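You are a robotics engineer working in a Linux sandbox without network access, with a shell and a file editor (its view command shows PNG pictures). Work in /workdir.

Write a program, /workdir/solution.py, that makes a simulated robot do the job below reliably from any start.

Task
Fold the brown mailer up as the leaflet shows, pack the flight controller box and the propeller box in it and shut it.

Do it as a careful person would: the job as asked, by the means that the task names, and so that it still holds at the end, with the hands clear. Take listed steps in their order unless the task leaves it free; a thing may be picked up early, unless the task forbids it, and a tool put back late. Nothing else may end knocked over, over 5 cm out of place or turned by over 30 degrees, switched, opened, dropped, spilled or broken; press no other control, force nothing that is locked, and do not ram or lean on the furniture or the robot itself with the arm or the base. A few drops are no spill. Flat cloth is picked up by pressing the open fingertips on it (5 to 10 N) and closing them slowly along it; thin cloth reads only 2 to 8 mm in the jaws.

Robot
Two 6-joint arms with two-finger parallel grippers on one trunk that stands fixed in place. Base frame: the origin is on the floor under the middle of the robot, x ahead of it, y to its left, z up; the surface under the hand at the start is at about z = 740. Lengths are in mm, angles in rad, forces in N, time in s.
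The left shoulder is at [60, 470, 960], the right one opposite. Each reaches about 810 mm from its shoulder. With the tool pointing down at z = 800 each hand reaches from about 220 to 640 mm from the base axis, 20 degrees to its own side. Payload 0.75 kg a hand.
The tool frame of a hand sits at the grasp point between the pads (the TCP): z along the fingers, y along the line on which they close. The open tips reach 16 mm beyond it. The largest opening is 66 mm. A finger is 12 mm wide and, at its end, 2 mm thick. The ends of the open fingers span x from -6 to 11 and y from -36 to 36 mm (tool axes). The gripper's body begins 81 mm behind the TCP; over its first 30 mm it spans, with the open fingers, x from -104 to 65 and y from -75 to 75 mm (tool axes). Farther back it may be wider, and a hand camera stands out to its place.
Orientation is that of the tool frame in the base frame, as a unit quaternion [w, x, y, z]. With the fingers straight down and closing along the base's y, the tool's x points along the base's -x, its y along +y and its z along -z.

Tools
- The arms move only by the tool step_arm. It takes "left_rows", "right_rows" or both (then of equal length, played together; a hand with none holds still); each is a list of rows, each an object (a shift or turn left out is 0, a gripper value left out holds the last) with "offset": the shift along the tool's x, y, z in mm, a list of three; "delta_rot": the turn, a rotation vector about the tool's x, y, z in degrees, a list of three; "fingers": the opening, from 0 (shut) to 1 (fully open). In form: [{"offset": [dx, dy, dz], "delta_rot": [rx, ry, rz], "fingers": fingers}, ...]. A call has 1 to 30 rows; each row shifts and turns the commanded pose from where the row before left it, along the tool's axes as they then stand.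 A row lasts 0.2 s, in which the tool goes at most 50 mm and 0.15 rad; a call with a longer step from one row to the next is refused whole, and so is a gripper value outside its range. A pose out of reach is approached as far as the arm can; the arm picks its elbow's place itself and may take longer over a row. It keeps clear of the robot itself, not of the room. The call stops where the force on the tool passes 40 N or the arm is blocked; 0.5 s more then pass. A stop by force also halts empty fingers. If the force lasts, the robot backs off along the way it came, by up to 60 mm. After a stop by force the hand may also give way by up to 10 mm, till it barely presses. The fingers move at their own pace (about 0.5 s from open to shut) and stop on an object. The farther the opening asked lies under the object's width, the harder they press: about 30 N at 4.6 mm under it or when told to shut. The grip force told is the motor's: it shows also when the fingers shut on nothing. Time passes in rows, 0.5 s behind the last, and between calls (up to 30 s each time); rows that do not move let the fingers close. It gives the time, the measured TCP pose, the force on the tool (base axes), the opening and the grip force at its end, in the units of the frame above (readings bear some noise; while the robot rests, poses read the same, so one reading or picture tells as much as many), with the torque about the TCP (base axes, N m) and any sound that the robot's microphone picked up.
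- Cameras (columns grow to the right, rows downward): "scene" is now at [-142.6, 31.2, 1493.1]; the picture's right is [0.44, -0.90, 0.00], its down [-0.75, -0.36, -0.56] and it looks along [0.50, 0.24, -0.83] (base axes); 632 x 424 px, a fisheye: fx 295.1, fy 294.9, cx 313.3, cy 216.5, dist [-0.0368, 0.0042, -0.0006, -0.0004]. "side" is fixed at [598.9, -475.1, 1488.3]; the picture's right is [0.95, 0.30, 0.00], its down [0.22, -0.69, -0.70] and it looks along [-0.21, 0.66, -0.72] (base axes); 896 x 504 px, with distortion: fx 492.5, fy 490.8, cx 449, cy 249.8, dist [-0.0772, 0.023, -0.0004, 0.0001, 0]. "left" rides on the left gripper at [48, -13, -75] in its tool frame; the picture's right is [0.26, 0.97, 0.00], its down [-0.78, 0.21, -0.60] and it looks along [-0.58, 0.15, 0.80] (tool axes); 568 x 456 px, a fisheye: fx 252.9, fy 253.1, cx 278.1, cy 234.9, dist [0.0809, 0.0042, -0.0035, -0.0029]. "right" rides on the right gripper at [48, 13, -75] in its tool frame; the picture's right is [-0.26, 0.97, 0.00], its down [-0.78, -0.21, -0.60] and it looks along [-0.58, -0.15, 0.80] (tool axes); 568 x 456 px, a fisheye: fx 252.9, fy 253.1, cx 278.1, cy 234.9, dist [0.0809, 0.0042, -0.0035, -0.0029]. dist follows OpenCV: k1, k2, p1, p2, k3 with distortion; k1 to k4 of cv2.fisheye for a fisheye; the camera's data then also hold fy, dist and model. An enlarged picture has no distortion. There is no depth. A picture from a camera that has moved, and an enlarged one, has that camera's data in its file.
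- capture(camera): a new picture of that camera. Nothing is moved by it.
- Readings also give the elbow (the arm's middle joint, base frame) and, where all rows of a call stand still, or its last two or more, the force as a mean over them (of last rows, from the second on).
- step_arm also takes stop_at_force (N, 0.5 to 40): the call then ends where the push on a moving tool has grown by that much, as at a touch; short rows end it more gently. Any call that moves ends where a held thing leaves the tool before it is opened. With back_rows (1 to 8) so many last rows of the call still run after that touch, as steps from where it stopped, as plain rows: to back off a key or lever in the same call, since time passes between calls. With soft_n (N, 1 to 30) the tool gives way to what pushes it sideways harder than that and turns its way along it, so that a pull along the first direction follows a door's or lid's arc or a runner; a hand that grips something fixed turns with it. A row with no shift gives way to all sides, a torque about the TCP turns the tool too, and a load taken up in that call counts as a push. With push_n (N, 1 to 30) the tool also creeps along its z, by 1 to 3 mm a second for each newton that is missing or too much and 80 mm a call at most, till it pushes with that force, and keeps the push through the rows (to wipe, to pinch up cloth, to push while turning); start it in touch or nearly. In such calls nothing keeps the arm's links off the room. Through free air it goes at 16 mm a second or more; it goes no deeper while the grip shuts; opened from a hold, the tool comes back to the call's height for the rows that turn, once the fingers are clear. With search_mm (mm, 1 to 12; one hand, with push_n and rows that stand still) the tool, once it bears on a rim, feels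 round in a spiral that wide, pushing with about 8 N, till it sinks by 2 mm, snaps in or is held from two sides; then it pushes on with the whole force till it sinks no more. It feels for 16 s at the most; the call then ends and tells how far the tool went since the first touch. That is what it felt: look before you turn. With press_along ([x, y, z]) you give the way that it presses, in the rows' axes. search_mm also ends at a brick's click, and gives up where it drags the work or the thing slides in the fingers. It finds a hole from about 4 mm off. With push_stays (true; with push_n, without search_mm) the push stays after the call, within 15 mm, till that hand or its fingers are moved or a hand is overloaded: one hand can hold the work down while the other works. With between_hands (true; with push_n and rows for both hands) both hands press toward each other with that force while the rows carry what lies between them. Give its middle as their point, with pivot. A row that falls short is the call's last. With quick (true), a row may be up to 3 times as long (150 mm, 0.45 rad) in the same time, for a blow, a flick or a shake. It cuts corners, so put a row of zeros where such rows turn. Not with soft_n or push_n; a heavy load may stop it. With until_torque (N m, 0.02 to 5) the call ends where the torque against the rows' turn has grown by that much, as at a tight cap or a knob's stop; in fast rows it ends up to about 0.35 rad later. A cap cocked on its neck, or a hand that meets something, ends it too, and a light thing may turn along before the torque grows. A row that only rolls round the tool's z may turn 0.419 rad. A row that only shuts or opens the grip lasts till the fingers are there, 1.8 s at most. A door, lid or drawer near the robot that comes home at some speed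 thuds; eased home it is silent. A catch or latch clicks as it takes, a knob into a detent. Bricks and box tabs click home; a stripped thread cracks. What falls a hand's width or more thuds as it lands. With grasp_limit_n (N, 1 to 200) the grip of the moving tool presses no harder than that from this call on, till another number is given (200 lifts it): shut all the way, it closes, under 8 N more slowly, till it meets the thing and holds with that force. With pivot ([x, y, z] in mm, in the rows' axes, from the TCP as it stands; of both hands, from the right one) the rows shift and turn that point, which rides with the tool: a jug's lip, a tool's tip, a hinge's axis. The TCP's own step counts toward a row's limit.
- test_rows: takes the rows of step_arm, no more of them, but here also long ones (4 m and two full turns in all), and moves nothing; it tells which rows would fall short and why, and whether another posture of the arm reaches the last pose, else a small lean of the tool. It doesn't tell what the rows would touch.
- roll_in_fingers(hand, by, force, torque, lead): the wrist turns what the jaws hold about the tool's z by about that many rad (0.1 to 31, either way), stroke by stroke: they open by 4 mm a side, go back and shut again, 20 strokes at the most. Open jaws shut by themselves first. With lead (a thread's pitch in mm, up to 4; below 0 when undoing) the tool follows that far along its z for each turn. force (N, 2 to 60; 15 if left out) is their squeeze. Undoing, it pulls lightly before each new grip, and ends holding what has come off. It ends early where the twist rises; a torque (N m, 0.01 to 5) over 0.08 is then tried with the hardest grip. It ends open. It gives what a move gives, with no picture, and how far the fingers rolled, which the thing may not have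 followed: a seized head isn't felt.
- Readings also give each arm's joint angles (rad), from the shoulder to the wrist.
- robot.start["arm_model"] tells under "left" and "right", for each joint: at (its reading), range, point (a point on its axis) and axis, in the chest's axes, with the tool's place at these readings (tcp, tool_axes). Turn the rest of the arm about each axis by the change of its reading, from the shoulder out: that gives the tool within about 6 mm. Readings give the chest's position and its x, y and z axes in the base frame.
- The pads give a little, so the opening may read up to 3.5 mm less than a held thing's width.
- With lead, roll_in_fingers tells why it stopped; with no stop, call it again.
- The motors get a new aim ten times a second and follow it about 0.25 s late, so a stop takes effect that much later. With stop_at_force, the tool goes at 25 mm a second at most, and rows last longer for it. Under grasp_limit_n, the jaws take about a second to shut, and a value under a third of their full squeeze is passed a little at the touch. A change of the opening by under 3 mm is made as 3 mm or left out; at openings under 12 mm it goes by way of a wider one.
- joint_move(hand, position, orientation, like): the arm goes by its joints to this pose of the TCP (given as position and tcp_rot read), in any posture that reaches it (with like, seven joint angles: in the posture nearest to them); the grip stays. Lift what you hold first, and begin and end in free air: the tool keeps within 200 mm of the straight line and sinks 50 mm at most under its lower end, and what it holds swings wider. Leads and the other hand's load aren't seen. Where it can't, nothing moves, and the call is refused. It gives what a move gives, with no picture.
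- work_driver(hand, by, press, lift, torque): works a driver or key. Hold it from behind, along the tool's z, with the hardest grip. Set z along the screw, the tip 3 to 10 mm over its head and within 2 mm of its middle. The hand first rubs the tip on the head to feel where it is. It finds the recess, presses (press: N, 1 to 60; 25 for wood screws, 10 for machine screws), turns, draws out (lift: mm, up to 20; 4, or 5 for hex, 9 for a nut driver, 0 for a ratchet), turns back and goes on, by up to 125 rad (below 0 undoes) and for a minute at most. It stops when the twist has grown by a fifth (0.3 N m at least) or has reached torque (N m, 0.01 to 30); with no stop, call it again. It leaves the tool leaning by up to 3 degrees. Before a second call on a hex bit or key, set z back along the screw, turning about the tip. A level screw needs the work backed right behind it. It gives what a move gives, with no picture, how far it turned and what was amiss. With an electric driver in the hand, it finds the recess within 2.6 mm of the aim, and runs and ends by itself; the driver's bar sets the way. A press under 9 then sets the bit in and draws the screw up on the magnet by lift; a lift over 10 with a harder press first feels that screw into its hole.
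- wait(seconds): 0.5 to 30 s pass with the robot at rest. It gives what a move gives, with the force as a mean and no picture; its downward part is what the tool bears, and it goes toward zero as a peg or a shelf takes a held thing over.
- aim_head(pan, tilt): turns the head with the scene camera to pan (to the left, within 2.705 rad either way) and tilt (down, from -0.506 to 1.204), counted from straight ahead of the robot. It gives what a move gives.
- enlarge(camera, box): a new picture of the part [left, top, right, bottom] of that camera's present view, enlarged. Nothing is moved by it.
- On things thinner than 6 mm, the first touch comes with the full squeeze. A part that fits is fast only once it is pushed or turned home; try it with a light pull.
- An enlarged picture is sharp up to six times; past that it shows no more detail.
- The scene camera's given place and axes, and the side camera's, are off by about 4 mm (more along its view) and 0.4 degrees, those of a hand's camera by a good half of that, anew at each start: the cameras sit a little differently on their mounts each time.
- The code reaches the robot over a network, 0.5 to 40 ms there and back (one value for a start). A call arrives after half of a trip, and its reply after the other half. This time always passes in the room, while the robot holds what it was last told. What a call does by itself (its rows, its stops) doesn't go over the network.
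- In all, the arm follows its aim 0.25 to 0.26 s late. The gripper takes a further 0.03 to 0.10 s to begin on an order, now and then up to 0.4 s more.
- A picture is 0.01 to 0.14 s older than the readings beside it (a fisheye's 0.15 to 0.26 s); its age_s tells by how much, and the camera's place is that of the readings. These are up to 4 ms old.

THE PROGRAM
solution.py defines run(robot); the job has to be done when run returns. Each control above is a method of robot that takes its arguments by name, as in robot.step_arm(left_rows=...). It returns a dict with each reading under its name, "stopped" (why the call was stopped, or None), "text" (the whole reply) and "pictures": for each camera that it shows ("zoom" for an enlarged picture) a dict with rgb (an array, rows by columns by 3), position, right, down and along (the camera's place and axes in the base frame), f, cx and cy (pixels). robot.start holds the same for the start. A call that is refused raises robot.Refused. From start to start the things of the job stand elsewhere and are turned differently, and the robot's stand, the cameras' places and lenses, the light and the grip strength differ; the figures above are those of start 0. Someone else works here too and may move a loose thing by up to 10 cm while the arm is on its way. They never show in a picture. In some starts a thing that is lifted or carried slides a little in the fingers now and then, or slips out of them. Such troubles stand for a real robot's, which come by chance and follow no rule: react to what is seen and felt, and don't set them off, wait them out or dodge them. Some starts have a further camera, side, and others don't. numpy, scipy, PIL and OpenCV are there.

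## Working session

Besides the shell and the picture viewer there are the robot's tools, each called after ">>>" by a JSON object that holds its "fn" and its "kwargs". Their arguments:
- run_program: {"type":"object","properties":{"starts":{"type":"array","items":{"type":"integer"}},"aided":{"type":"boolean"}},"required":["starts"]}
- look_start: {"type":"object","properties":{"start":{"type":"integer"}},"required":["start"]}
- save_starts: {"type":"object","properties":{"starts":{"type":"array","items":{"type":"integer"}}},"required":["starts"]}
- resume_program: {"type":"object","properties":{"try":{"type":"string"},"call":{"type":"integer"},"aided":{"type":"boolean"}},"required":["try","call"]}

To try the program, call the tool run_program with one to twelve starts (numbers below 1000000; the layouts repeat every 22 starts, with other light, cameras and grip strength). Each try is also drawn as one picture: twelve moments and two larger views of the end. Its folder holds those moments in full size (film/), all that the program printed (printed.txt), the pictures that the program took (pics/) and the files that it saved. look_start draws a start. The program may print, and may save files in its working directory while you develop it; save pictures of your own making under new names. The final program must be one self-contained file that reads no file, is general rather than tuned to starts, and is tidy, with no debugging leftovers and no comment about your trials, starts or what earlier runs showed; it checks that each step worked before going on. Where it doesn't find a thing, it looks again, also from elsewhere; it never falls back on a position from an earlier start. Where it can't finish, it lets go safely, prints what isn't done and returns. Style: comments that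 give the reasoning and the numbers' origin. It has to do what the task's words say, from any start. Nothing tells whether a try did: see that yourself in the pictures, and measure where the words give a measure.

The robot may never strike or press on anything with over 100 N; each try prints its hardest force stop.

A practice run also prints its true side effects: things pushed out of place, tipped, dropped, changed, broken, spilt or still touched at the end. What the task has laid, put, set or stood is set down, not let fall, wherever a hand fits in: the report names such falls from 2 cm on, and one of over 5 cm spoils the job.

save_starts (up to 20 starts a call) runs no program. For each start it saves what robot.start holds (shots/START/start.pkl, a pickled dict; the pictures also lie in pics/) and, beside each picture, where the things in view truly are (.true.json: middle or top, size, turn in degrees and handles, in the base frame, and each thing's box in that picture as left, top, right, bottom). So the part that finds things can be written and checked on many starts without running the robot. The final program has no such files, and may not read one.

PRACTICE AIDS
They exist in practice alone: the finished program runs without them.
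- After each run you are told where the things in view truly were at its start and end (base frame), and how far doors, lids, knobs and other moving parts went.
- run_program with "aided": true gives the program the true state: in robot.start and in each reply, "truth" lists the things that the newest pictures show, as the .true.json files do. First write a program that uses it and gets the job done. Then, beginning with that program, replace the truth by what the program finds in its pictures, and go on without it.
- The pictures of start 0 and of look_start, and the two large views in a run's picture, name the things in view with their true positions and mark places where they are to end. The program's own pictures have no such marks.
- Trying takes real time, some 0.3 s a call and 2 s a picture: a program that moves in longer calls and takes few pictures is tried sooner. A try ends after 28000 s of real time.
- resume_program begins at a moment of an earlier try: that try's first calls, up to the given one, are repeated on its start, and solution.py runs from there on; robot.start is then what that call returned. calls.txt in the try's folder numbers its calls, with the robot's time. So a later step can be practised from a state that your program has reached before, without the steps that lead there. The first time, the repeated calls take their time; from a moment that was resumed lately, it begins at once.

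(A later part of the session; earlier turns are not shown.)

```bash
cd /workdir; cat src/c_card.py src/d_eyes.py
```

```text
# ---------------------------------------------------------------------------------------------
# The mailer. Its frame has the origin on the table under the middle of the base, x to the right,
# y toward the lid and z up. The outlines were measured in enlarged pictures of the flat blank.
# ---------------------------------------------------------------------------------------------
CARD = 2.8                                  # thickness; the creases lie in its middle
WALL_Y, EAR_X, SIDE_X, WING_X = 56.5, 90.0, 93.3, 82.3     # creases on the flat blank
LID_Y, FLAP_Y, TOP_X, INNER_X = 119.4, 229.0, 156.4, 163.1
EAR_END, INNER_END, WING_END, FLAP_END = 142.5, 224.0, 136.0, 286.0
HEIGHT = LID_Y - WALL_Y


class Panel:
    """A flat piece of the blank: the panel that it hangs on, its crease and its outline."""

    def __init__(self, parent, crease_at, outward, outline):
        self.parent, self.pivot = parent, vec(*crease_at, CARD / 2)
        self.axis = np.cross(vec(*outward, 0), Z)       # a positive turn folds it up and inward
        self.outline = np.array(outline, float)


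def blank():
    def mirrored(half):
        return half + [(-x, y) for x, y in reversed(half)]

    panels = {
        "base": Panel(None, (0, 0), (0, 0), mirrored([(SIDE_X, -WALL_Y), (SIDE_X, WALL_Y)])),
        "front": Panel("base", (0, -WALL_Y), (0, -1), mirrored(
            [(3, -109.9), (7, -112.4), (10, -LID_Y), (EAR_X, -LID_Y), (EAR_X, -WALL_Y)])),
        "back": Panel("base", (0, WALL_Y), (0, 1), mirrored([(EAR_X, WALL_Y), (EAR_X, LID_Y)])),
        "lid": Panel("back", (0, LID_Y), (0, 1), mirrored([(WING_X, LID_Y), (WING_X, FLAP_Y)])),
        "flap": Panel("lid", (0, FLAP_Y), (0, 1), mirrored(
            [(77.5, FLAP_Y), (77.5, 262), (75.7, 271), (70.5, 279), (62.7, 284), (53.5, FLAP_END)])),
    }
    ear = [(EAR_X, 59.8), (138.5, 59.8), (EAR_END, 64), (EAR_END, 101.7), (117, 115.8), (EAR_X, 117.5)]
    inner = [(INNER_X, 54), (INNER_END, 51.2), (INNER_END, 40), (227.3, 38), (227.3, 20), (INNER_END, 18.5)]
    wing = [(WING_X, 122.5), (92, 124), (102, 129.5), (115, 141), (127, 155), (WING_END, 168.5),
            (WING_END, 203.5), (WING_X, 222.5)]
    for side, s in (("left", -1), ("right", 1)):
        def add(name, parent, x, outline):
            panels[f"{side} {name}"] = Panel(parent, (s * x, 0), (s, 0), [(s * u, v) for u, v in outline])

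        add("front ear", "front", EAR_X, [(x, -y) for x, y in ear])
        add("back ear", "back", EAR_X, ear)
        add("outer", "base", SIDE_X, [(SIDE_X, -58), (TOP_X, -58), (TOP_X, 58), (SIDE_X, 58)])
        add("top", side + " outer", TOP_X, [(TOP_X, -54.2), (INNER_X, -54.2), (INNER_X, 54.2), (TOP_X, 54.2)])
        add("inner", side + " top", INNER_X, inner + [(x, -y) for x, y in reversed(inner)])
        add("wing", "lid", WING_X, wing)
    return panels


PANELS = blank()
CREASES = [name for name in PANELS if name != "base"]


def carried_by(name):
    return [name] + [far for child in CREASES if PANELS[child].parent == name for far in carried_by(child)]


CARRIED = {name: carried_by(name) for name in CREASES}      # the panels that turn with each crease


class Mailer:
    """Where the mailer lies and how far each crease is folded."""

    def __init__(self, x, y, heading, angles=None):
        self.origin, self.heading = vec(x, y, TABLE), heading   # heading: where its x axis points
        self.angles = dict.fromkeys(CREASES, 0.0) | (angles or {})

    @property
    def axes(self):
        return about(Z, self.heading)

    def local(self, place):
        return self.axes.T @ (place - self.origin)

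    def pose(self, place, axes, gap=None, force=(0, 0, 0)):
        """A waypoint that is given in the mailer's frame."""
        frame = self.axes
        return Pose(self.origin + frame @ place, frame @ axes, gap, frame @ np.array(force, float))

    def panel_frames(self):
        """For each panel the rotation and shift that take it from the flat blank to the base frame."""
        frames = {"base": (self.axes, self.origin)}
        for name in CREASES:
            panel = PANELS[name]
            rotation, shift = frames[panel.parent]
            fold = about(panel.axis, self.angles[name])
            frames[name] = rotation @ fold, shift + rotation @ (panel.pivot - fold @ panel.pivot)
        return frames

    def corners(self):
        """Each panel's outline in the base frame."""
        return {name: np.c_[PANELS[name].outline, np.full(len(PANELS[name].outline), CARD / 2)] @ rotation.T + shift
                for name, (rotation, shift) in self.panel_frames().items()}

# ---------------------------------------------------------------------------------------------
# Seeing. The mailer's outline is fitted to the edges in the pictures. While the blank lies flat it
# also serves as a target that calibrates the joints and the cameras' mounts.
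# ---------------------------------------------------------------------------------------------
# Spread of the unknowns: per arm six joint zeros and the camera's mount (shift, turn), then the
# head camera's mount. The joint zeros make up the "2 to 6 degrees" of the robot's description.
ARM_SPREAD = np.r_[0.03, 0.01, 0.01, 0.07, 0.03, 0.07, [2.5] * 3, [0.003] * 3]
SETUP_SPREAD = np.r_[ARM_SPREAD, ARM_SPREAD, [5.0] * 3, [0.007] * 3]
PICTURE_SPREAD = np.r_[[0.3] * 3, [0.001] * 3]          # what is left unexplained in a single picture


class View:
    """A picture with its lens, and the pose that its camera truly had."""

    def __init__(self, picture, arm=None, reading=None):
        self.picture, self.arm = picture, arm
        self.q = arm.read_joints(reading) if arm else None
        self.read_tool = arm.read_pose(reading) if arm else None
        self.rgb = gaussian_filter(picture["rgb"].astype(np.float32), (0.7, 0.7, 0))
        self.warmth = self.rgb[..., 0] - self.rgb[..., 2]      # the card is orange, the room grey
        self.light = self.rgb.mean(axis=2)
        self.columns = slice(24, 30) if arm is None else slice(0, 12) if arm.side < 0 else slice(12, 24)

    def locate(self, setup, slack=np.zeros(6)):
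        """Set the camera's pose; returns how it moves (shift, turn) with each unknown of the setup."""
        told = self.picture
        place, axes = np.array(told["position"]), np.array([told["right"], told["down"], told["along"]]).T
        own = setup[self.columns]
        if self.arm is None:
            place, axes, moves = place + own[:3], turn(own[3:]) @ axes, np.eye(6)
        else:
            read_tip, read_tool = self.read_tool
            tip, tool, jacobian, _ = self.arm.chain(self.q + own[:6])
            place = tip + tool @ (read_tool.T @ (place - read_tip) + own[6:9])
            axes = tool @ turn(own[9:]) @ read_tool.T @ axes
            jacobian[:3] += np.cross(jacobian[3:].T, place - tip).T
            moves = np.hstack([jacobian, np.kron(np.eye(2), tool)])
        self.place, self.axes = place + slack[:3], turn(slack[3:]) @ axes
        return moves

    def project(self, points):
        told = self.picture
        x, y, z = np.moveaxis((points - self.place) @ self.axes, -1, 0)
        if told.get("model") == "fisheye":
            radius = np.hypot(x, y) + 1e-9
            angle = np.arctan2(radius, z)
            scale = angle * np.polyval(np.r_[told["dist"][::-1], 1], angle ** 2) / radius
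        else:
            scale = 1 / np.maximum(z, 1e-3)
        return np.stack([told["cx"] + told["f"] * x * scale,
                         told["cy"] + told.get("fy", told["f"]) * y * scale], axis=-1)

    def shows(self, pixels, border=4):
        height, width = self.light.shape
        return np.all((pixels > border) & (pixels < vec(width, height) - 1 - border), axis=-1)

    @staticmethod
    def sample(image, pixels):
        return map_coordinates(image, [pixels[..., 1], pixels[..., 0]], order=1, mode="nearest")

    def from_above(self, corner, size, step):
        """The colours on a level plane as a map, rows along x and columns along y, from `corner` on."""
        cells = np.indices((int(size[0] / step), int(size[1] / step), 1))[..., 0]
        pixels = self.project(corner + step * np.moveaxis(cells, 0, -1))
        colours = np.dstack([self.sample(self.rgb[..., k], pixels) for k in range(3)])
        return colours * self.shows(pixels, 0)[..., None]


def inside(outline, points, margin=0.0):
    """Which points lie within the outline's convex hull, or up to `margin` outside it."""
    hull = cv2.convexHull(outline.astype(np.float32))[:, 0]
    sides = np.roll(hull, -1, axis=0) - hull
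    normals = np.c_[sides[:, 1], -sides[:, 0]] / np.linalg.norm(sides, axis=1)[:, None]
    return (points @ normals.T - np.sum(hull * normals, axis=1)).max(axis=-1) < margin


def rim_points(panel, spacing=5.0):
    """Points along a panel's outline on the flat blank, with the direction out of the panel at each."""
    points, normals = [], []
    corners = panel.outline
    sense = np.sign(cv2.contourArea(corners.astype(np.float32), oriented=True))
    for a, b in zip(corners, np.roll(corners, -1, axis=0)):
        count = int(np.linalg.norm(b - a) / spacing) if np.linalg.norm(b - a) > 8 else 0
        for share in (np.arange(count) + 0.5) / max(count, 1):
            points.append(vec(*(a + share * (b - a)), CARD / 2))
            normals.append(sense * np.cross(unit(vec(*(b - a), 0)), Z))
    return np.array(points), np.array(normals)


RIMS = {name: rim_points(panel) for name, panel in PANELS.items()}


def depth_of_card(frames, eye, points):
    """For the ray from the eye through each point: at what multiple of that way it first meets card."""
    nearest = np.full(len(points), np.inf)
    for name, (rotation, shift) in frames.items():
        start, rays = (eye - shift) @ rotation, (points - eye) @ rotation
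        share = (CARD / 2 - start[2]) / (rays[:, 2] + 1e-12)
        hit = (share > 0) & inside(PANELS[name].outline, start[:2] + share[:, None] * rays[:, :2], 0.3)
        nearest = np.where(hit, np.minimum(nearest, share), nearest)
    return nearest


class Edges:
    """The parts of the mailer's outline that a view should show, and where the picture has them."""

    def __init__(self, mailer, view, names=PANELS):
        frames = mailer.panel_frames()
        owner, points, outward, across = [], [], [], []
        for name in names:
            rotation, shift = frames[name]
            owner += [name] * len(RIMS[name][0])
            points.append(RIMS[name][0] @ rotation.T + shift)
            outward.append(RIMS[name][1] @ rotation.T)
            across.append(np.tile(rotation[:, 2], (len(points[-1]), 1)))
        points, outward, across = map(np.vstack, (points, outward, across))
        # Of the two corners of a card's edge, the one that lies farther out is its silhouette.
        sight = points - view.place
        distance = np.linalg.norm(sight, axis=1)
        out = np.cross(np.cross(outward, across), sight)
        out *= (np.sign(np.sum(out * outward, axis=1)) / np.linalg.norm(out, axis=1))[:, None]
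        points = points + across * np.sign(np.sum(out * across, axis=1))[:, None] * CARD / 2
        # An edge shows if what lies just beyond it is the room, or other card well behind it.
        beyond = (depth_of_card(frames, view.place, points + 2.5 * out) - 1) * distance
        hidden = (depth_of_card(frames, view.place, points - 1.0 * out) - 1) * distance < -12
        pixels = view.project(points)
        keep = (beyond > 12) & ~hidden & view.shows(pixels)
        self.view, self.owner = view, np.array(owner)[keep]
        self.points, self.pixels, self.on_card = points[keep], pixels[keep], np.isfinite(beyond[keep])
        along = view.project(self.points + np.cross(outward, across)[keep]) - self.pixels
        normals = np.c_[along[:, 1], -along[:, 0]] / np.linalg.norm(along, axis=1)[:, None]
        outwards = np.sum(normals * (view.project(self.points + out[keep]) - self.pixels), axis=1)
        self.normals, self.scale = normals * np.sign(outwards)[:, None], np.abs(outwards)   # px per mm

    def contrast(self, reach):
        """Edge strength across each edge point, every half pixel up to `reach` pixels either way, and
        whether the robot, which is nearly black, is in the way there."""
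        steps = np.arange(-reach - 3, reach + 3.01, 0.5)
        probes = self.pixels[:, None] + steps[None, :, None] * self.normals[:, None]
        warmth, light = View.sample(self.view.warmth, probes), View.sample(self.view.light, probes)
        strength = warmth[:, 4:-8] - warmth[:, 8:-4]
        strength[self.on_card] = 1.5 * np.abs(light[:, 4:-8] - light[:, 8:-4])[self.on_card]
        dark = np.minimum(light[:, 12:], light[:, :-12]) < 45
        return steps[6:-6], strength * ~dark, dark

    def search(self, reach_mm):
        """The offset in pixels of the best edge near each point, and whether there is one."""
        reach = np.clip(reach_mm * self.scale, 2.5, 40)
        steps, strength, _ = self.contrast(int(np.ceil(reach.max(initial=3))))
        nearness = np.maximum(0, 1 - 0.35 * (steps / reach[:, None]) ** 2) * (np.abs(steps) <= reach[:, None])
        rows, best = np.arange(len(reach)), np.clip(np.argmax(strength * nearness, axis=1), 1, len(steps) - 2)
        before, peak, after = (strength[rows, best + k] for k in (-1, 0, 1))
        fine = np.clip((before - after) / np.minimum(before - 2 * peak + after, -1e-6), -2, 2) / 4
        return steps[best] + fine, (peak > 9) & (peak >= before) & (peak >= after)


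def fit(mailer, views, setup, setup_weight, spread, reaches):
    """Least-squares fit of the mailer, and of the setup if its weight (inverse covariance) is given, to
    the edges in the views. spread is how far off each of x, y, heading and the creases may be at first.
    Returns the mailer, the setup, its new weight and the share of the outline that was found."""
    start = np.r_[setup, mailer.origin[:2], mailer.heading, [mailer.angles[c] for c in CREASES],
                  np.zeros(6 * len(views))]
    first_slack = len(start) - 6 * len(views)
    prior = np.diag(np.r_[np.full(30, 1e-7), spread, np.tile(PICTURE_SPREAD, len(views))] ** -2.0)
    if setup_weight is not None:
        prior[:30, :30] = setup_weight
    state = start.copy()
    for reach in reaches:
        mailer = Mailer(*state[30:33], dict(zip(CREASES, state[33:first_slack])))
        frames, blocks, offsets, widths, tally = mailer.panel_frames(), [], [], [], []
        for k, view in enumerate(views):
            slack = slice(first_slack + 6 * k, first_slack + 6 * k + 6)
            moves = view.locate(state[:30], state[slack])
            edges = Edges(mailer, view)
            offset, found = edges.search(reach)
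            # pull: how the edge moves across itself in the picture as its point moves in space
            pull = np.stack([np.sum((view.project(edges.points + 0.1 * axis) - edges.pixels) * edges.normals, axis=1)
                             for axis in (X, Y, Z)], axis=1) / 0.1
            block = np.zeros((len(pull), len(state)))
            block[:, slack] = -np.hstack([pull, np.cross(edges.points - view.place, pull)])
            block[:, view.columns] = block[:, slack] @ moves
            block[:, 30:32] = pull[:, :2]
            block[:, 32] = np.radians(np.cross(edges.points - mailer.origin, pull)[:, 2])
            for column, crease in enumerate(CREASES, 33):
                rotation, shift = frames[crease]
                lever = edges.points - (rotation @ PANELS[crease].pivot + shift)
                swing = np.radians(np.cross(lever, pull) @ (rotation @ PANELS[crease].axis))
                block[:, column] = swing * np.isin(edges.owner, CARRIED[crease])
            blocks.append(block[found])
            offsets.append(offset[found])
            widths.append(np.maximum(0.6, reach * edges.scale[found] / 5))
            clear = ~edges.contrast(1)[2].any(axis=1) & ~edges.on_card
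            tally.append((found & (np.abs(offset) < 1 + edges.scale))[clear])
        block, offset, width = np.vstack(blocks), np.concatenate(offsets), np.concatenate(widths)
        change = np.zeros(len(state))
        for _ in range(6):                  # Cauchy weights keep false edges from pulling
            weight = 1 / (width ** 2 + (offset - block @ change) ** 2) / 2
            normal = prior + (block.T * weight) @ block
            change = np.linalg.solve(normal, prior @ (start - state) + block.T @ (weight * offset))
        state = state + change
    mailer = Mailer(*state[30:33], dict(zip(CREASES, state[33:first_slack])))
    tally = np.concatenate(tally)
    return mailer, state[:30], np.linalg.inv(np.linalg.inv(normal)[:30, :30]), tally.sum() / (len(tally) + 10)


MAP_CORNER, MAP_SIZE, MAP_STEP = vec(-150, -450, TABLE + CARD), (1150, 1250), 4.0


def warmth_map(view):
    """How orange the table looks from above, whatever the brightness, and where it is in sight."""
    colours = view.from_above(MAP_CORNER, MAP_SIZE, MAP_STEP)
    return (colours[..., 0] - colours[..., 2]) / (colours.sum(axis=2) + 30), colours.mean(axis=2) > 45


def spot(mailer, view, shades, headings):
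    """A first guess at the mailer's place: where its silhouette best covers what is card-coloured."""
    (warmth, seen), (grey, orange), half = warmth_map(view), shades, 80
    card = (np.clip(2 * (warmth - grey) / (orange - grey) - 1, -1, 1) * seen).astype(np.float32)
    best = (-np.inf, None)
    for heading in headings:
        shape = np.zeros((2 * half + 1, 2 * half + 1), np.uint8)
        for corners in Mailer(*mailer.origin[:2], heading, mailer.angles).corners().values():
            rays = corners - view.place
            cells = (view.place + rays * (MAP_CORNER[2] - view.place[2]) / rays[:, 2:] - mailer.origin) / MAP_STEP + half
            cv2.fillPoly(shape, [np.round(cells[:, 1::-1]).astype(np.int32)], 1)
        pattern = 2.0 * shape - cv2.dilate(shape, np.ones((13, 13)))
        score = cv2.matchTemplate(card, pattern.astype(np.float32), cv2.TM_CCORR)
        if score.max() > best[0]:
            cell = np.array(np.unravel_index(score.argmax(), score.shape))
            best = score.max(), Mailer(*(MAP_CORNER[:2] + MAP_STEP * (cell + half)), heading, mailer.angles)
    return best[1]


def scan(mailer, view, crease, angles):
    """Of these angles of one crease, the one at which the picture best shows the edges that go with it."""
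    scores = []
    for angle in angles:
        edges = Edges(Mailer(*mailer.origin[:2], mailer.heading, mailer.angles | {crease: angle}), view)
        _, strength, dark = edges.contrast(2)
        scores.append(np.sum((np.minimum(strength.max(axis=1), 30) - 12) * ~dark.any(axis=1)))
    return angles[int(np.argmax(scores))]


class Eyes:
    """Takes pictures and keeps the calibration and the estimate of the mailer up to date."""

    def __init__(self, hands):
        self.hands, self.robot = hands, hands.robot
        self.setup, self.weight = np.zeros(30), np.diag(SETUP_SPREAD ** -2.0)
        self.mailer = self.shades = None
        # The head stays turned this way, so that its camera's error stays the same.
        self.robot.aim_head(pan=0.2, tilt=0.95)
        hands.wait(1)
        self.wide = View(self.robot.capture(camera="scene")["pictures"]["scene"])

    def head_view(self, place, half):
        """An enlarged picture that reaches `half` mm to each side of a place."""
        self.wide.locate(self.setup)
        middle = self.wide.project(place)
        reach = half * self.wide.picture["f"] / np.linalg.norm(place - self.wide.place)
        size = self.wide.light.shape[::-1]
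        box = np.r_[np.clip(middle - reach, 0, size), np.clip(middle + reach, 0, size)]
        view = View(self.robot.enlarge(camera="scene", box=[int(k) for k in box])["pictures"]["zoom"])
        view.locate(self.setup)
        return view

    def hand_view(self, arm):
        view = View(self.robot.capture(camera=arm.name)["pictures"][arm.name], arm, self.hands.reading)
        view.locate(self.setup)
        return view

    def find_blank(self):
        """Look for the flat blank all over the work area. Returns whether its outline was seen."""
        view = self.head_view(vec(400, 150, TABLE), 370)
        # The light may have any cast, so the table's and the card's colour are taken from the work area.
        warmth, seen = (image[95:190, 60:250] for image in warmth_map(view))
        self.shades = np.percentile(warmth[seen], [25, 93])
        guess = spot(Mailer(370, 150, 0), view, self.shades, range(-180, 180, 3))
        self.mailer, _, _, share = fit(guess, [view], self.setup, self.weight,
                                       np.r_[20, 20, 5, np.full(len(CREASES), 0.01)], (12, 8, 5, 3, 2))
        self.mailer.angles = dict.fromkeys(CREASES, 0.0)
        return share > 0.35

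    def calibrate(self, views):
        """Learn the setup from views of the flat blank. Returns whether they agreed with each other."""
        mailer, setup, weight, share = fit(self.mailer, views, self.setup, self.weight,
                                           np.r_[8, 8, 2, np.full(len(CREASES), 0.01)],
                                           (25, 16, 10, 6, 4, 2.5, 2))
        trace("calibrate", share, mailer.origin, mailer.heading, setup[:6] * 1e3, setup[12:18] * 1e3)
        if share > 0.55:
            self.mailer, self.setup, self.weight = Mailer(*mailer.origin[:2], mailer.heading), setup, weight
            self.hands.left.zero, self.hands.right.zero = setup[:6], setup[12:18]
        return share > 0.55

    def look(self, expected=None):
        """See where the mailer lies now, for it may have slid or been moved, and how far the creases
        that have just been worked on are from the angles expected of them."""
        expected = expected or {}
        known = self.mailer
        guess = Mailer(*known.origin[:2], known.heading, known.angles | expected)
        flat = known.angles["back"] == 0
        view = self.head_view(known.origin + known.axes @ (vec(0, 70, 0) if flat else vec(0, 20, 60)), 320 if flat else 250)
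        self.mailer, share = self.match(guess, view, expected)
        trace("look", share, self.mailer.origin[:2], self.mailer.heading, ' '.join(f'{ab(c)}={a:.0f}' for c, a in self.mailer.angles.items() if abs(a) > 2.5))
        if share < 0.35:
            raise Trouble("the mailer is no longer seen")

    def match(self, guess, view, loose):
        spread = np.r_[20, 20, 5, [15 if c in loose else 4 if guess.angles[c] else 1e-6 for c in CREASES]]
        placed = spot(guess, view, self.shades, guess.heading + np.arange(-45, 46, 3))
        results = []
        for mailer in (guess, placed):
            rough = fit(mailer, [view], self.setup, None, np.r_[20, 20, 5, np.full(len(CREASES), 1e-6)], (12, 8, 5))[0]
            mailer = Mailer(*rough.origin[:2], rough.heading, guess.angles)
            for crease in loose:
                mailer.angles[crease] = scan(mailer, view, crease, np.arange(-29.5, 125, 4))
            mailer, _, _, share = fit(mailer, [view], self.setup, None, spread, (5, 3, 2))
            mailer.angles = {c: a if guess.angles[c] else 0.0 for c, a in mailer.angles.items()}
            results.append((mailer, share))
        return max(results, key=lambda result: result[1])
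```

```bash
cd /workdir; cat src/e_work.py src/f_fold.py
```

```text
# ---------------------------------------------------------------------------------------------
# Working on the mailer. Places are given in its frame and written for the right hand; the left
# hand mirrors them. A stance is (azimuth, lean, spin) as in attitude().
# ---------------------------------------------------------------------------------------------
# Both hands reach all of the blank here, and it stays on the table and clear of the battery packs.
HOME = Mailer(372, 84, -90)
AWAY = (400, -50, 240), (-30, 10, -90)      # where a hand waits, out of the head camera's view
BESIDE = (235, 0, 120)                      # here a hand can turn any way without touching the standing lid
# Poses from which the hand cameras see the blank with all joints of the wrist turned differently.
SURVEY = (((150, 0, 120), (-30, 5, 0)), ((110, -10, 65), (-20, 35, 85)), ((130, 60, 90), (10, 30, 40)),
          ((120, 20, 75), (-70, 25, -90)), ((110, 40, 70), (15, 48, -100)), ((110, 90, 80), (-35, 25, -150)))
# Places on the blank, well inside a panel, where a fingertip can press.
PRESS_SPOTS = np.array([(side * x, y, 0.0) for side in (-1, 1) for x, y in (
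    (125, -25), (125, 0), (125, 25), (192, 0), (60, 0), (0, -85), (60, -88), (0, 88), (60, 88), (0, 170), (50, 170))])


class Worker:
    def __init__(self, hands, eyes):
        self.hands, self.eyes = hands, eyes
        self.left, self.right = self.arms = hands.left, hands.right

    @property
    def mailer(self):
        return self.eyes.mailer

    def at(self, arm, place, stance, gap=0.0, force=(0, 0, 0), finger=0, frame=None):
        """A waypoint. With finger = +1 or -1, place is that of the fingertip on that side of the tool's
        y axis, not of the middle between the two."""
        mirror = vec(arm.side, 1, 1)
        axes = attitude(*stance) if isinstance(stance, tuple) else stance
        place = np.array(place, float) - finger * axes[:, 1] * gap / 2
        axes = mirror[:, None] * axes * vec(1, arm.side, 1)
        return (frame or self.mailer).pose(place * mirror, axes, gap, np.array(force, float) * mirror)

    def tip(self, arm, finger=0):
        """Where the hand, or one fingertip, truly is, in the terms of at()."""
        place, axes = self.hands.where(arm)
        mirror = vec(arm.side, 1, 1)
        return self.mailer.local(place + finger * arm.side * axes[:, 1] * self.hands.gap(arm) / 2) * mirror

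    def go(self, arm, path, step=32.0, free=False):
        return self.hands.move({arm: path}, step, trim=[arm] if free else [])

    def stance_now(self, arm):
        """The tool axes that the hand was last told, in the terms of at()."""
        return vec(arm.side, 1, 1)[:, None] * (self.mailer.axes.T @ arm.true_pose(arm.q)[1]) * vec(1, arm.side, 1)

    def leave(self, arm, *places):
        """Draw the hand back by way of these places to its own side, without turning it."""
        axes, gap = self.stance_now(arm), self.hands.gap(arm)
        self.go(arm, [self.at(arm, place, axes, gap) for place in (*places, BESIDE)], 24, free=True)

    def come(self, arm, stance, gap, *places):
        """Turn the hand while it is beside the mailer, then bring it in by way of these places."""
        self.go(arm, [self.at(arm, place, stance, gap) for place in (BESIDE, *places)], 28, free=True)

    def go_away(self, *arms):
        self.hands.move({arm: [self.at(arm, *AWAY, OPEN, frame=HOME)] for arm in arms}, trim=arms)

    def survey(self):
        """Find the blank and calibrate both arms on it."""
        for _ in range(3):
            self.go_away(*self.arms)
            if not self.eyes.find_blank():
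                continue
            views = [self.eyes.head_view(self.mailer.origin + self.mailer.axes @ vec(0, 70, 0), 250)]
            for place, stance in SURVEY:
                self.hands.move({arm: [self.at(arm, place, stance, OPEN, frame=HOME)] for arm in self.arms},
                                trim=self.arms)
                self.hands.wait(0.6)        # the arm settles, and a picture is up to 0.26 s old
                views += [self.eyes.hand_view(arm) for arm in self.arms]
            if self.eyes.calibrate(views):
                return
        raise Trouble("the flat mailer was not found")

    def align(self):
        """Slide the blank to HOME, by 90 mm and 30 degrees at a time. Rubber grips card better than card
        grips the table, so the blank follows two fingertips that press on it far apart."""
        stances = {arm: attitude(-120 * arm.side, 28, 180) for arm in self.arms}
        for _ in range(9):
            self.go_away(*self.arms)
            self.eyes.look()
            start = self.mailer
            shift, swing = HOME.origin - start.origin, wrap(HOME.heading - start.heading)
            trace("align", shift, swing)
            if np.linalg.norm(shift) < 8 and abs(swing) < 2.5:
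                return
            shift, swing = shift * min(1, 90 / np.linalg.norm(shift)), np.clip(swing, -30, 30)

            def carried(spot, share):
                return start.origin + share * shift + spot @ about(Z, start.heading + share * swing).T

            halfway = carried(PRESS_SPOTS, 0.5)
            spots = {arm: PRESS_SPOTS[np.argmin(np.linalg.norm(halfway - wish, axis=1))]
                     for arm, wish in ((self.left, vec(385, 245, TABLE)), (self.right, vec(385, -35, TABLE)))}

            def poses(share, height, lead=dict.fromkeys(self.arms, 0), rows=1):
                return {arm: [Pose(carried(spots[arm], share) + height * Z + lead[arm], stances[arm], 0)] * rows
                        for arm in self.arms}

            self.hands.move(poses(0, 60))
            self.hands.move(poses(0, 10), 16, trim=self.arms)
            self.hands.move(poses(0, 10, rows=7), push_n=6)
            self.hands.move(poses(0.5, 10), 4, push_n=6)
            self.hands.move(poses(1, 10), 4, push_n=6)
            # The soft arms trail by up to 25 mm. They make that up, and are eased before they lift.
            lag = {arm: (carried(spots[arm], 1) - self.hands.where(arm)[0]) * vec(1, 1, 0) for arm in self.arms}
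            trace("lag", list(lag.values()))
            self.hands.move(poses(1, 10, lag, rows=2), 4, push_n=6)
            self.hands.move(poses(1, 10), 8, push_n=6)
            self.hands.move(poses(1, 80), 12, trim=self.arms)
        raise Trouble("the flat mailer does not slide into reach")

    def hold(self, arm, x, y, stance, gap=0, newtons=18):
        """Press the card down with the fingertips, which hover 10 mm over the spot."""
        self.go(arm, [self.at(arm, (x, y, CARD + 1), stance, gap, (0, 0, -8))], 5)
        touch = self.tip(arm)
        trace("hold", touch)
        if abs(touch[2] - CARD - 1) > 5:
            raise Trouble("the holding hand did not come down on the card")
        self.go(arm, [self.at(arm, touch, stance, gap, -newtons * Z)])


PRYING = (0, 11, -90)                       # the lean keeps the inner finger off the card
CREASE_MOMENT = 0.95                        # N mm per mm of length that a crease takes while it is folded


class Folder(Worker):
    """The folding steps. A crease springs back by four tenths of the angle that it was bent to, so
    walls and ears are folded nearly flat for a few seconds and then stand square by themselves."""

    def pry(self, arm, crease, reach, degrees, attempt):
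        """Raise a flat panel, which ends `reach` mm beyond its crease. No finger gets under
        it, so the outer fingertip stands on the table, pushes against the panel's edge and takes it along by
        friction. Too light a foot climbs the edge, too heavy a one sticks to the table: attempts differ."""
        down, push = ((3, 7), (5, 9), (2, 6), (7, 11))[attempt % 4]

        def pose(radius, angle, force, lift=0.0):
            return self.at(arm, crease + radius * (X * cos(angle) + Z * sin(angle)) + lift * Z, PRYING, 50, force, -1)

        self.go(arm, [pose(reach + 8, 0, 0 * Z, 40), pose(reach + 8, 0, 0 * Z, 11)], 16, free=True)
        self.go(arm, [pose(reach + 8, 0, -4 * Z)], 4)
        crease = vec(crease[0], crease[1], self.tip(arm, -1)[2])
        self.go(arm, [pose(reach + 8, 0, -down * Z - 2 * X), pose(reach, 0, -down * Z - push * X)], 3)
        trace("edge", crease[2], self.tip(arm, -1) - reach * X - crease)
        radius = self.tip(arm, -1)[0] - crease[0]
        self.go(arm, [pose(radius, a, Z - np.interp(degrees - a, (-6, 12), (0, 5)) * (X * cos(a) + Z * sin(a)))
                      for a in (0, 3, *np.linspace(8, degrees, 8))], 7)
        self.go(arm, [pose(reach + 22, a, 0 * Z) for a in (degrees - 5, 25)], 16, free=True)

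    def raise_wall(self, wall, attempt=0):
        """The left hand folds the front or the back wall over while the right one holds the blank.
        One fingertip keeps the blank from turning only if it stands roughly in line with the push."""
        arm, holder, end, low = self.left, self.right, 1 if wall == "back" else -1, (0, 60, -90)
        if wall == "back":
            # The lid goes on from this wall, so the hand turns along and keeps it between its fingers.
            stances = {0: low, 25: (3, 71, -68), 60: (9, 77, -28), 100: (33, 63, 28), 130: (55, 49, 50), 165: (60, 47, 51)}
            holding, way_in, near, far = (-72, 39, 42), [(170, -20, 80), (50, -15, 45)], (70, 145), (20, -20)
            handle, crease, reach = "left wing", vec(WING_X, 176, 0), WING_END - WING_X
        else:
            stances = {0: low, 30: (-12, 64, -125), 60: (-22, 58, -158), 125: (-25, 56, -160), 160: (-26, 51, -161)}
            holding, way_in, near, far = (-86, 20, 94), [(170, 5, 100), (45, 5, 90)], (38, 2), (38, 34)
            handle, crease, reach = "left front ear", vec(EAR_X, -76, 0), EAR_END - EAR_X

        def behind(angle, x, radius, load):
            """The lower finger behind the wall. Past 134 degrees the ears' roots bear on the base."""
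            along, inward = vec(0, end * cos(angle), sin(angle)), vec(0, -end * sin(angle), cos(angle))
            place = vec(x, end * WALL_Y, 0) + radius * along + np.interp(angle, (0, 45), (2, -2)) * inward
            gap = OPEN if wall == "back" else np.interp(angle, (100, 130), (OPEN, 30))
            force = CREASE_MOMENT * 180 / radius * inward - np.interp(angle, (125, 158), (0, 13)) * Z
            return self.at(arm, place, blend(angle, stances), gap, load * force, finger=-1)

        def swing(start, stop, x, loads, radius=53):
            count = int(abs(stop - start) / 9) + 2
            self.go(arm, [behind(angle, x, radius, load) for angle, load
                          in zip(np.linspace(start, stop, count), np.linspace(*loads, count))], 12)

        def step_back():
            self.go(holder, [self.at(holder, (*spot, 16), holding, span) for spot in (near, far)], 16, free=True)
            self.hold(holder, *far, holding, span)

        span = 0 if wall == "back" else 56
        self.come(holder, holding, span, *way_in, (*near, 13))
        self.hold(holder, *near, holding, span)
        self.come(arm, PRYING, 50)
        for attempt in range(5):
            self.pry(arm, crease, reach, 50, attempt)
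            self.go(arm, [self.at(arm, (180, crease[1], 40), PRYING, 50, finger=-1)], 20, free=True)
            self.eyes.look({handle: 15})
            if self.mailer.angles[handle] > 10:
                break
        else:
            raise Trouble(f"the {wall} wall cannot be pried off the table")
        # The lower finger slips under the pried panel like a spatula. It would wedge under the wall, so
        # it first lifts the wall by that panel, and goes further in once the wall stays ajar.
        if wall == "back":
            step_back()
            self.go(arm, [self.at(arm, (160, 180, 14), low, OPEN, finger=-1)], 20, free=True)
            self.go(arm, [self.at(arm, (x, 180, z), low, OPEN, finger=-1) for x, z in ((145, 5), (108, 5), (92, 7), (74, 13))], 8)
            check("in")
            swing(8, 96, 74, (1, 1), 123)
            check("96")
            swing(85, 40, 78, (0.5, 0), 123)
            self.go(arm, [behind(36, 165, 123, 0), behind(36, 165, 53, 0), behind(36, 66, 53, 0)], 16, free=True)
            check("behind")
            swing(45, 110, 66, (0.6, 1))
        else:
            self.go(arm, [self.at(arm, (160, -100, 14), low, OPEN, finger=-1)], 20, free=True)
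            self.go(arm, [self.at(arm, place, low, OPEN, finger=-1)
                          for place in ((150, -100, 5), (125, -104, 5), (100, -107, 6), (76, -108, 7))], 8)
            swing(10, 80, 79, (1, 1))
            check("75")
            swing(70, 20, 82, (0.5, 0))
            # The pried ear would dig into the card beside the base like a pawl, so it is bent back flat.
            self.go(arm, [behind(*spot, 0) for spot in ((15, 170, 53), (80, 170, 42), (80, 130, 42))], 16, free=True)
            self.go(arm, [behind(angle, 130, 38, -0.4) for angle in (60, 45, 30, 15, 6, 6)], 8)
            check("flat")
            self.go(arm, [behind(*spot, 0) for spot in ((35, 140, 40), (35, 170, 45), (8, 170, 53))], 16, free=True)
            self.go(arm, [behind(8, 110, 53, 0), behind(12, 66, 53, 0)], 10, free=True)
            check("under")
            step_back()
            swing(20, 110, 66, (0.6, 1))
        check('110')
        swing(115, 158, 66, (1, 1))
        self.hands.wait(10)
        check("158")
        swing(150, 75, 66, (0.7, 0))
        self.go(arm, [behind(70, 190, 53, 0)])
        self.leave(arm)
        self.leave(holder, (*far, 13), *way_in[::-1])
        self.eyes.look({wall: 88, handle: 1} | ({"lid": -10} if wall == "back" else {"right front ear": -5}))

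    def fold_back_wall(self):
        self.raise_wall("back")

    def fold_front_wall(self):
        self.raise_wall("front")

    def fold_ear(self, arm, wall):
        """Shut fingers come in low from the side and take the ear round until it nearly meets its wall."""
        end = 1 if wall == "back" else -1
        stances = {"back": {20: (8, 56, -22), 95: (-3, 51, -19), 170: (-20, 55, -33)},
                   "front": {20: (-8, 56, -35), 95: (0, 51, -25), 170: (21, 55, -19)}}[wall]
        height = 22                         # low down, where the wall gives least
        root = vec(EAR_X, end * (WALL_Y + height / np.tan(np.radians(self.mailer.angles[wall]))), height)

        def pose(angle, radius=42, load=0, lift=0):
            along, inward = vec(cos(angle), -end * sin(angle), 0), vec(-sin(angle), -end * cos(angle), 0)
            place = root + radius * along + np.interp(angle, (90, 150), (-4, 0)) * inward + lift * Z
            return self.at(arm, place, blend(angle, stances), 0, load * CREASE_MOMENT * 58 / radius * inward)

        self.go(arm, [pose(10, 72, lift=20), pose(-25, 72, lift=14), pose(-48, 66, lift=8), pose(-48, lift=6)], 20, free=True)
        self.go(arm, [pose(angle, load=1) for angle in range(-30, 171, 10)], 10)
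        self.hands.wait(1)
        self.go(arm, [pose(angle) for angle in (150, 130, 110, 90, 70)] + [pose(40, 60), pose(25, 72, lift=20)], 14)

    def fold_ears(self):
        for arm in self.arms:
            holder, beside = self.hands.other(arm), (0, 20, -90)
            self.come(holder, beside, 0, (180, 0, 35), (140, 0, 13))
            self.hold(holder, 140, 0, beside, newtons=20)
            self.come(arm, (8, 56, -22), 0, (190, 50, 50))
            self.fold_ear(arm, "back")
            self.fold_ear(arm, "front")
            self.leave(arm)
            if arm is self.right:
                self.stand_walls(arm)
            self.leave(holder, (143, 0, 15), (180, 0, 35))
        self.eyes.look({"front": 86, "back": 86} | {f"{side} {end} ear": 92 for side in ("left", "right") for end in ("front", "back")})

    def stand_walls(self, arm):
        """A worked crease stays anywhere within 17 degrees, and folding the ears has pushed the walls to
        the outer end of that range. There the ears would stand in the way of the side walls' tops."""
        def pose(place, stance):
            return self.at(arm, place, stance, 0, force=(0, 0, 0))

        stance = (18, 56, -20)
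        self.come(arm, stance, 0, (165, 135, 105))
        lid = self.mailer.angles["lid"]
        self.go(arm, [pose(vec(120, WALL_Y + 3, 0) + HEIGHT * vec(0, cos(a), sin(a)) + 66 * vec(0, cos(a + lid), sin(a + lid)), stance)
                      for a in (54, 70, 82, 91, 91, 80)] + [pose((165, 85, 125), stance)], 10)
        self.leave(arm)
        self.come(arm, PRYING, 0, (110, -92, 90))
        self.go(arm, [pose((60, y, z), PRYING) for y, z in ((-92, 80), (-92, 48), (-59, 48), (-59, 48), (-72, 48), (-75, 90))], 10)
        self.leave(arm, (150, -60, 110))

    def roll_side(self, arm, attempt=0):
        """Raise the outer wall, roll the inner one over the ears and pinch the two together."""
        holder, holding = self.hands.other(arm), (0, 8, 55)
        stances = {65: (8, 50, -90), 110: (8, 45, -90), 150: (3, 35, -90), 180: (-25, 21, -90), 210: (-66, 21, -89),
                   240: (-82, 22, -88), 270: (-86, 22, -85)}
        clicks = self.hands.clicks
        self.come(holder, holding, 0, (170, -15, 100), (40, -15, 90), (40, -10, 13))
        self.hold(holder, 40, -10, holding, newtons=17)
        self.come(arm, PRYING, 50)
        self.pry(arm, vec((TOP_X + INNER_X) / 2, 0, 0), INNER_END - (TOP_X + INNER_X) / 2, 62, attempt)

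        def pose(angle, finger, radius=42, load=1):
            """A fingertip behind the inner wall, which has turned by this angle in all."""
            outer, stance = np.clip(angle - 35, 0, 90), blend(angle, stances)
            place = vec(SIDE_X, 0, CARD / 2)
            for length, toward in ((HEIGHT, outer), (INNER_X - TOP_X, (outer + angle) / 2), (radius, angle), (2, angle - 90)):
                place += length * vec(cos(toward), 0, sin(toward))
            force = load * (1.2 if outer < 90 else CREASE_MOMENT * 108 / radius) * vec(-sin(angle), 0, cos(angle))
            behind_wall = (place[0] - SIDE_X - np.interp(angle, (170, 200), (16, 3))) / attitude(*stance)[0, 1]
            return self.at(arm, place, stance, OPEN if angle < 130 else min(OPEN, behind_wall), force, finger)

        # The outer finger slips under the pried wall and lifts the whole side.
        self.go(arm, [pose(8, -1, 85, 0)], 20, free=True)
        self.go(arm, [pose(8, -1, 52, 0)] + [pose(angle, -1) for angle in range(16, 127, 10)], 9)
        self.go(arm, [pose(angle, -1, 42, 0) for angle in (105, 85, 65, 48)] + [pose(40, -1, 95, 0)], 16)
        # Now the inner finger rolls it, while the outer one keeps the outer wall from springing back.
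        self.go(arm, [self.at(arm, (x, 0, z), stances[65], OPEN, finger=1) for x, z in ((235, 130), (235, 80), (200, 78))], 20, free=True)
        radii = {70: (36,), 130: (24,), 190: (22,), 232: (51,), 265: (35,)}
        self.go(arm, [pose(angle, 1, *blend(angle, radii)) for angle in range(70, 191, 10)], 9)
        check("190")
        self.go(arm, [pose(angle, 1, *blend(angle, radii)) for angle in range(197, 233, 7)], 5)
        check("232")
        self.go(arm, [pose(angle, 1, *blend(angle, radii)) for angle in range(235, 266, 5)], 3)
        check("265")

        def pinch(height, gap, push=0):
            return self.at(arm, (EAR_X, 0, height), stances[270], gap, -push * Z)

        for push in (14, 18, 22):
            self.hands.move({arm: [pinch(33, 0)] * 5}, grasp_limit_n=30)
            self.hands.move({arm: [pinch(33, 0), pinch(28, 0, push - 2), pinch(16, 0, push)]}, 3, grasp_limit_n=push / 2 + 2)
            check("down")
            self.hands.move({arm: [pinch(20, 0), pinch(20, 24), pinch(20, 24)]}, grasp_limit_n=30)
            if self.hands.clicks >= clicks + 2:
                break
            self.go(arm, [pinch(33, 18)], 8)
        self.leave(arm, (EAR_X, -10, 90), (150, -20, 110))
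        self.leave(holder, (40, -10, 15), (40, -15, 90), (170, -15, 100))
        self.mailer.angles |= {f"{arm.name} {part}": angle for part, angle in
                               (("outer", 90), ("top", 80), ("inner", 100), ("front ear", 90), ("back ear", 90))}
        self.mailer.angles |= {"front": 88, "back": 88}
        self.eyes.look()

    def roll_left(self):
        self.roll_side(self.left)

    def roll_right(self):
        self.roll_side(self.right)
```

```bash
cd /workdir; cat src/g_lid.py; cat dev/b.sh dev/l.sh dev/r.sh; ls dev; cat dev/harness.py 2>/dev/null | head -150
```

```text
HINGE, LID = vec(0, WALL_Y, HEIGHT + CARD / 2), FLAP_Y - LID_Y      # the lid's crease on the tray, and its length
ALOFT = (235, 40, 200)                      # here a level hand can turn without sweeping the table


def slope(degrees):
    """The direction of a panel that is tipped forward from the upright by this angle."""
    return vec(0, -sin(degrees), cos(degrees))


class Closer(Folder):
    """Folds the lid's flap and wings and tucks them in."""

    def come_aloft(self, arm, path):
        """Raise the hand beside the mailer, turn it there and bring it in along the path."""
        self.go(arm, [self.at(arm, ALOFT, self.stance_now(arm), self.hands.gap(arm)),
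                      Pose(self.at(arm, ALOFT, (0, 0, 0)).place, path[0].axes, path[0].gap), *path], 28, free=True)

    def hold_tray(self, arm):
        """Press on the top of the side wall, clear of the lid and its wing."""
        stance = (0, 52, -90)
        self.come_aloft(arm, [self.at(arm, place, stance) for place in ((150, -25, 110), (88, -25, 78))])
        self.go(arm, [self.at(arm, (88, -25, HINGE[2] + 3), stance, force=-7 * Z)], 5)
        touch = self.tip(arm)
        trace("hold", touch)
        if abs(touch[2] - HINGE[2] - 3) > 6:
            raise Snag("the holding hand did not come down on the side wall")
        self.go(arm, [self.at(arm, touch, stance, force=-14 * Z)])

    def free_tray(self, arm):
        self.leave(arm, self.tip(arm) + 2 * Z, (92, -25, 85), (150, -25, 110))

    def fold_flap(self, arm):
        """Pinch the flap from the side and twist it over. The hand points a little toward the lid, so that
        its body passes the wing, which is still flat."""
        lid, start = self.mailer.angles["lid"], self.mailer.angles["flap"]

        def pose(flap, gap=0, back=0):
            along = slope(lid + flap)
            z, y = -cos(20) * X - sin(20) * along, -slope(lid + flap + 90)
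            place = HINGE + LID * slope(lid) + 42 * along + 55 * X - back * z
            return self.at(arm, place, np.array([np.cross(y, z), y, z]).T, gap)

        self.come_aloft(arm, [pose(start, 44, back) for back in (150, 50)])
        self.go(arm, [pose(start, 44)], 12, free=True)
        self.hands.move({arm: [pose(start)] * 6}, grasp_limit_n=30)
        check("pinched")
        self.go(arm, [pose(flap) for flap in np.linspace(start, 135, 15)], 10)
        check("135")
        self.hands.wait(8)
        self.go(arm, [pose(flap) for flap in np.linspace(135, 70, 7)], 10)
        self.go(arm, [pose(70, 36)] * 4 + [pose(70, 36, back) for back in (50, 150)], 16, free=True)
        check("flap")

    def fold_wing(self, arm):
        """The front finger takes the wing round, and the other goes behind the lid, so that the two can
        squeeze the wing flat. The first push makes the lid nod by some 14 degrees."""
        lid = self.mailer.angles["lid"]

        def pose(angle, radius, gap=None, load=0):
            nod = load * np.interp(angle, (-30, 10, 30, 90), (0, 14, 14, 0))
            up, ahead = slope(lid + nod), slope(lid + nod + 90)
            along, inward = cos(angle) * X + sin(angle) * ahead, cos(angle) * ahead - sin(angle) * X
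            place = HINGE + 60 * up + WING_X * X + radius * along - 3 * inward
            axes = about(X, lid) @ attitude(np.interp(angle, (20, 110), (25, 0)), 68, 0)
            gap = max(30, radius * sin(angle) + np.interp(angle, (90, 130), (14, 6))) if gap is None else gap
            return self.at(arm, place, axes, gap, load * CREASE_MOMENT * 100 / radius * inward * (angle < 120), finger=1)

        self.come_aloft(arm, [pose(-15, 125), pose(-32, 70), pose(-32, 46)])
        self.go(arm, [pose(angle, np.interp(angle, (20, 100), (46, 34)), load=1) for angle in range(-15, 51, 13)], 8)
        check("w50")
        self.go(arm, [pose(angle, np.interp(angle, (20, 100), (46, 34)), load=1) for angle in range(60, 141, 10)], 8)
        check("w140")
        self.hands.move({arm: [pose(155, 34, 20)] + [pose(172, 34, 0)] * 6}, 6, grasp_limit_n=12)
        check("w172")
        self.hands.wait(2)
        self.go(arm, [pose(angle, 34) for angle in (150, 150, 130, 110, 90, 70)] + [pose(35, 70), pose(15, 140)], 12, free=True)
        check("wing")

    def fold_lid_parts(self):
        self.hold_tray(self.left)
        self.eyes.look({"lid": -17})
        self.fold_flap(self.right)
        self.eyes.look({"lid": -17, "flap": 65})
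        self.fold_wing(self.right)
        self.free_tray(self.left)
        self.eyes.look({"lid": -12, "right wing": 95})
        self.hold_tray(self.right)
        self.fold_wing(self.left)
        self.eyes.look({"lid": -12, "left wing": 95})

    def tuck(self):
        """One finger bears on the lid and the other on the flap, so the opening sets the flap's angle."""
        arm, holder = self.left, self.right

        def pose(lid, length, lean=0, gap=OPEN, flap=None, lift=0, push=0):
            rear = HINGE + length * slope(lid) - CARD / 2 * slope(lid + 90) + 10 * X
            if flap:
                chord = HINGE + LID * slope(lid) + 31 * slope(lid + flap) - CARD / 2 * slope(lid + flap + 90) + 10 * X - rear
                gap, lean = np.linalg.norm(chord), np.degrees(np.arctan2(-chord[2], -chord[1]))
            return self.at(arm, rear + lift * Z, about(X, lean) @ attitude(0, 8, 0), gap, push * slope(lid + 90), finger=-1)

        def behind(lid, length=88, x=45):
            return self.at(arm, HINGE + length * slope(lid) - 4 * slope(lid + 90) + x * X, (25, 55, 0))

        start = self.mailer.angles["lid"] - 12
        self.come_aloft(arm, [behind(start, x=170), behind(start)])
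        self.go(arm, [behind(lid) for lid in np.linspace(start, 62, 8)], 9)
        check("62")
        self.hands.wait(3)
        self.go(arm, [behind(lid) for lid in (45, 25, 5)] + [behind(5, 150)], 14)
        self.go(arm, [pose(12, 140, -15, lift=15), pose(12, 100, -25)], 20, free=True)
        check("over")
        self.go(arm, [pose(a, *blend(a, {15: (98, -25), 30: (88, -18), 48: (72, -5)}), push=1.5) for a in (20, 30, 39, 48)], 8)
        check("48")
        self.go(arm, [pose(48, 72, flap=a, push=1.5) for a in (85, 97, 109, 120, 120)], 6)
        check("bent")
        self.go(arm, [pose(a, 72, flap=120, push=1.5) for a in (54, 60, 66, 72)], 5)
        check("72")
        self.go(arm, [pose(72, 72, 10, push=2)] * 3, 6)
        check("opened")
        self.go(arm, [pose(80, 76, 5, push=4), pose(91, 80, 0, push=8)], 4)
        check("shut")
        self.hands.wait(10)
        self.go(arm, [pose(91, 80, 0, lift=h) for h in (0, 10, 70)], 8, free=True)
        check("off")
        self.leave(arm, (120, 0, 150))
        self.free_tray(holder)
        check("end")
#!/bin/bash
# dev build: b.sh 'body of run'
cd /workdir; (cat src/[a-y]_*.py dev/h.py; echo; cat ${2:-/dev/null}; echo "WORKER = [c for c in list(globals().values()) if isinstance(c, type) and issubclass(c, Worker)][-1]"; echo "def run(robot):"; echo "    $1") > solution.py; python3 -m py_compile solution.py && date
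#!/bin/bash
# l.sh RUN [from-pattern] : logs of all starts of a run
for d in /workdir/runs/$1_*; do echo "--- $(basename $d)"; sed -n "/${2:-.}/,\$p" $d/log.txt | grep -v '^  File\|^    \|^Traceback\|^$\|^lag' | cut -c1-${3:-250}; done; date
#!/bin/bash
# r.sh run cols scale [first count] : montage of check pictures + log
cd /workdir/runs/$1*; f=$(ls chk*.png 2>/dev/null| tail -n +${4:-1} | head -${5:-99}); [ -n "$f" ] && python3 - $2 $3 $f <<'P'
import sys;sys.path.insert(0,'/workdir/dev')
from mont import mont
mont(sys.argv[3:],int(sys.argv[1]),'/workdir/view/a.png',float(sys.argv[2]),labels=[' ']*99)
P
[ -z "$4" ] && cat log.txt; date
b.sh
cal.pkl
cam.py
dry.py
e1.py
e2.py
e3.py
e4.py
flat.py
geo0.py
grip.py
h.py
id1.py
id2.py
id3.py
id4.py
id5.py
id6.py
id7.py
l.sh
lay.py
lib.py
lib2.py
mk.sh
mont.py
p1.py
p10.py
p11.py
p12.py
p13.py
p2.py
p3.py
p4.py
p5.py
p6.py
p7.py
p8.py
p9.py
plan.py
prim.py
r.sh
sim.py
t0.py
t1.py
t2.py
t3.py
t4.py
t5.py
t6.py
ts.py
v.sh
v1.py
v2.py
vt.py
```

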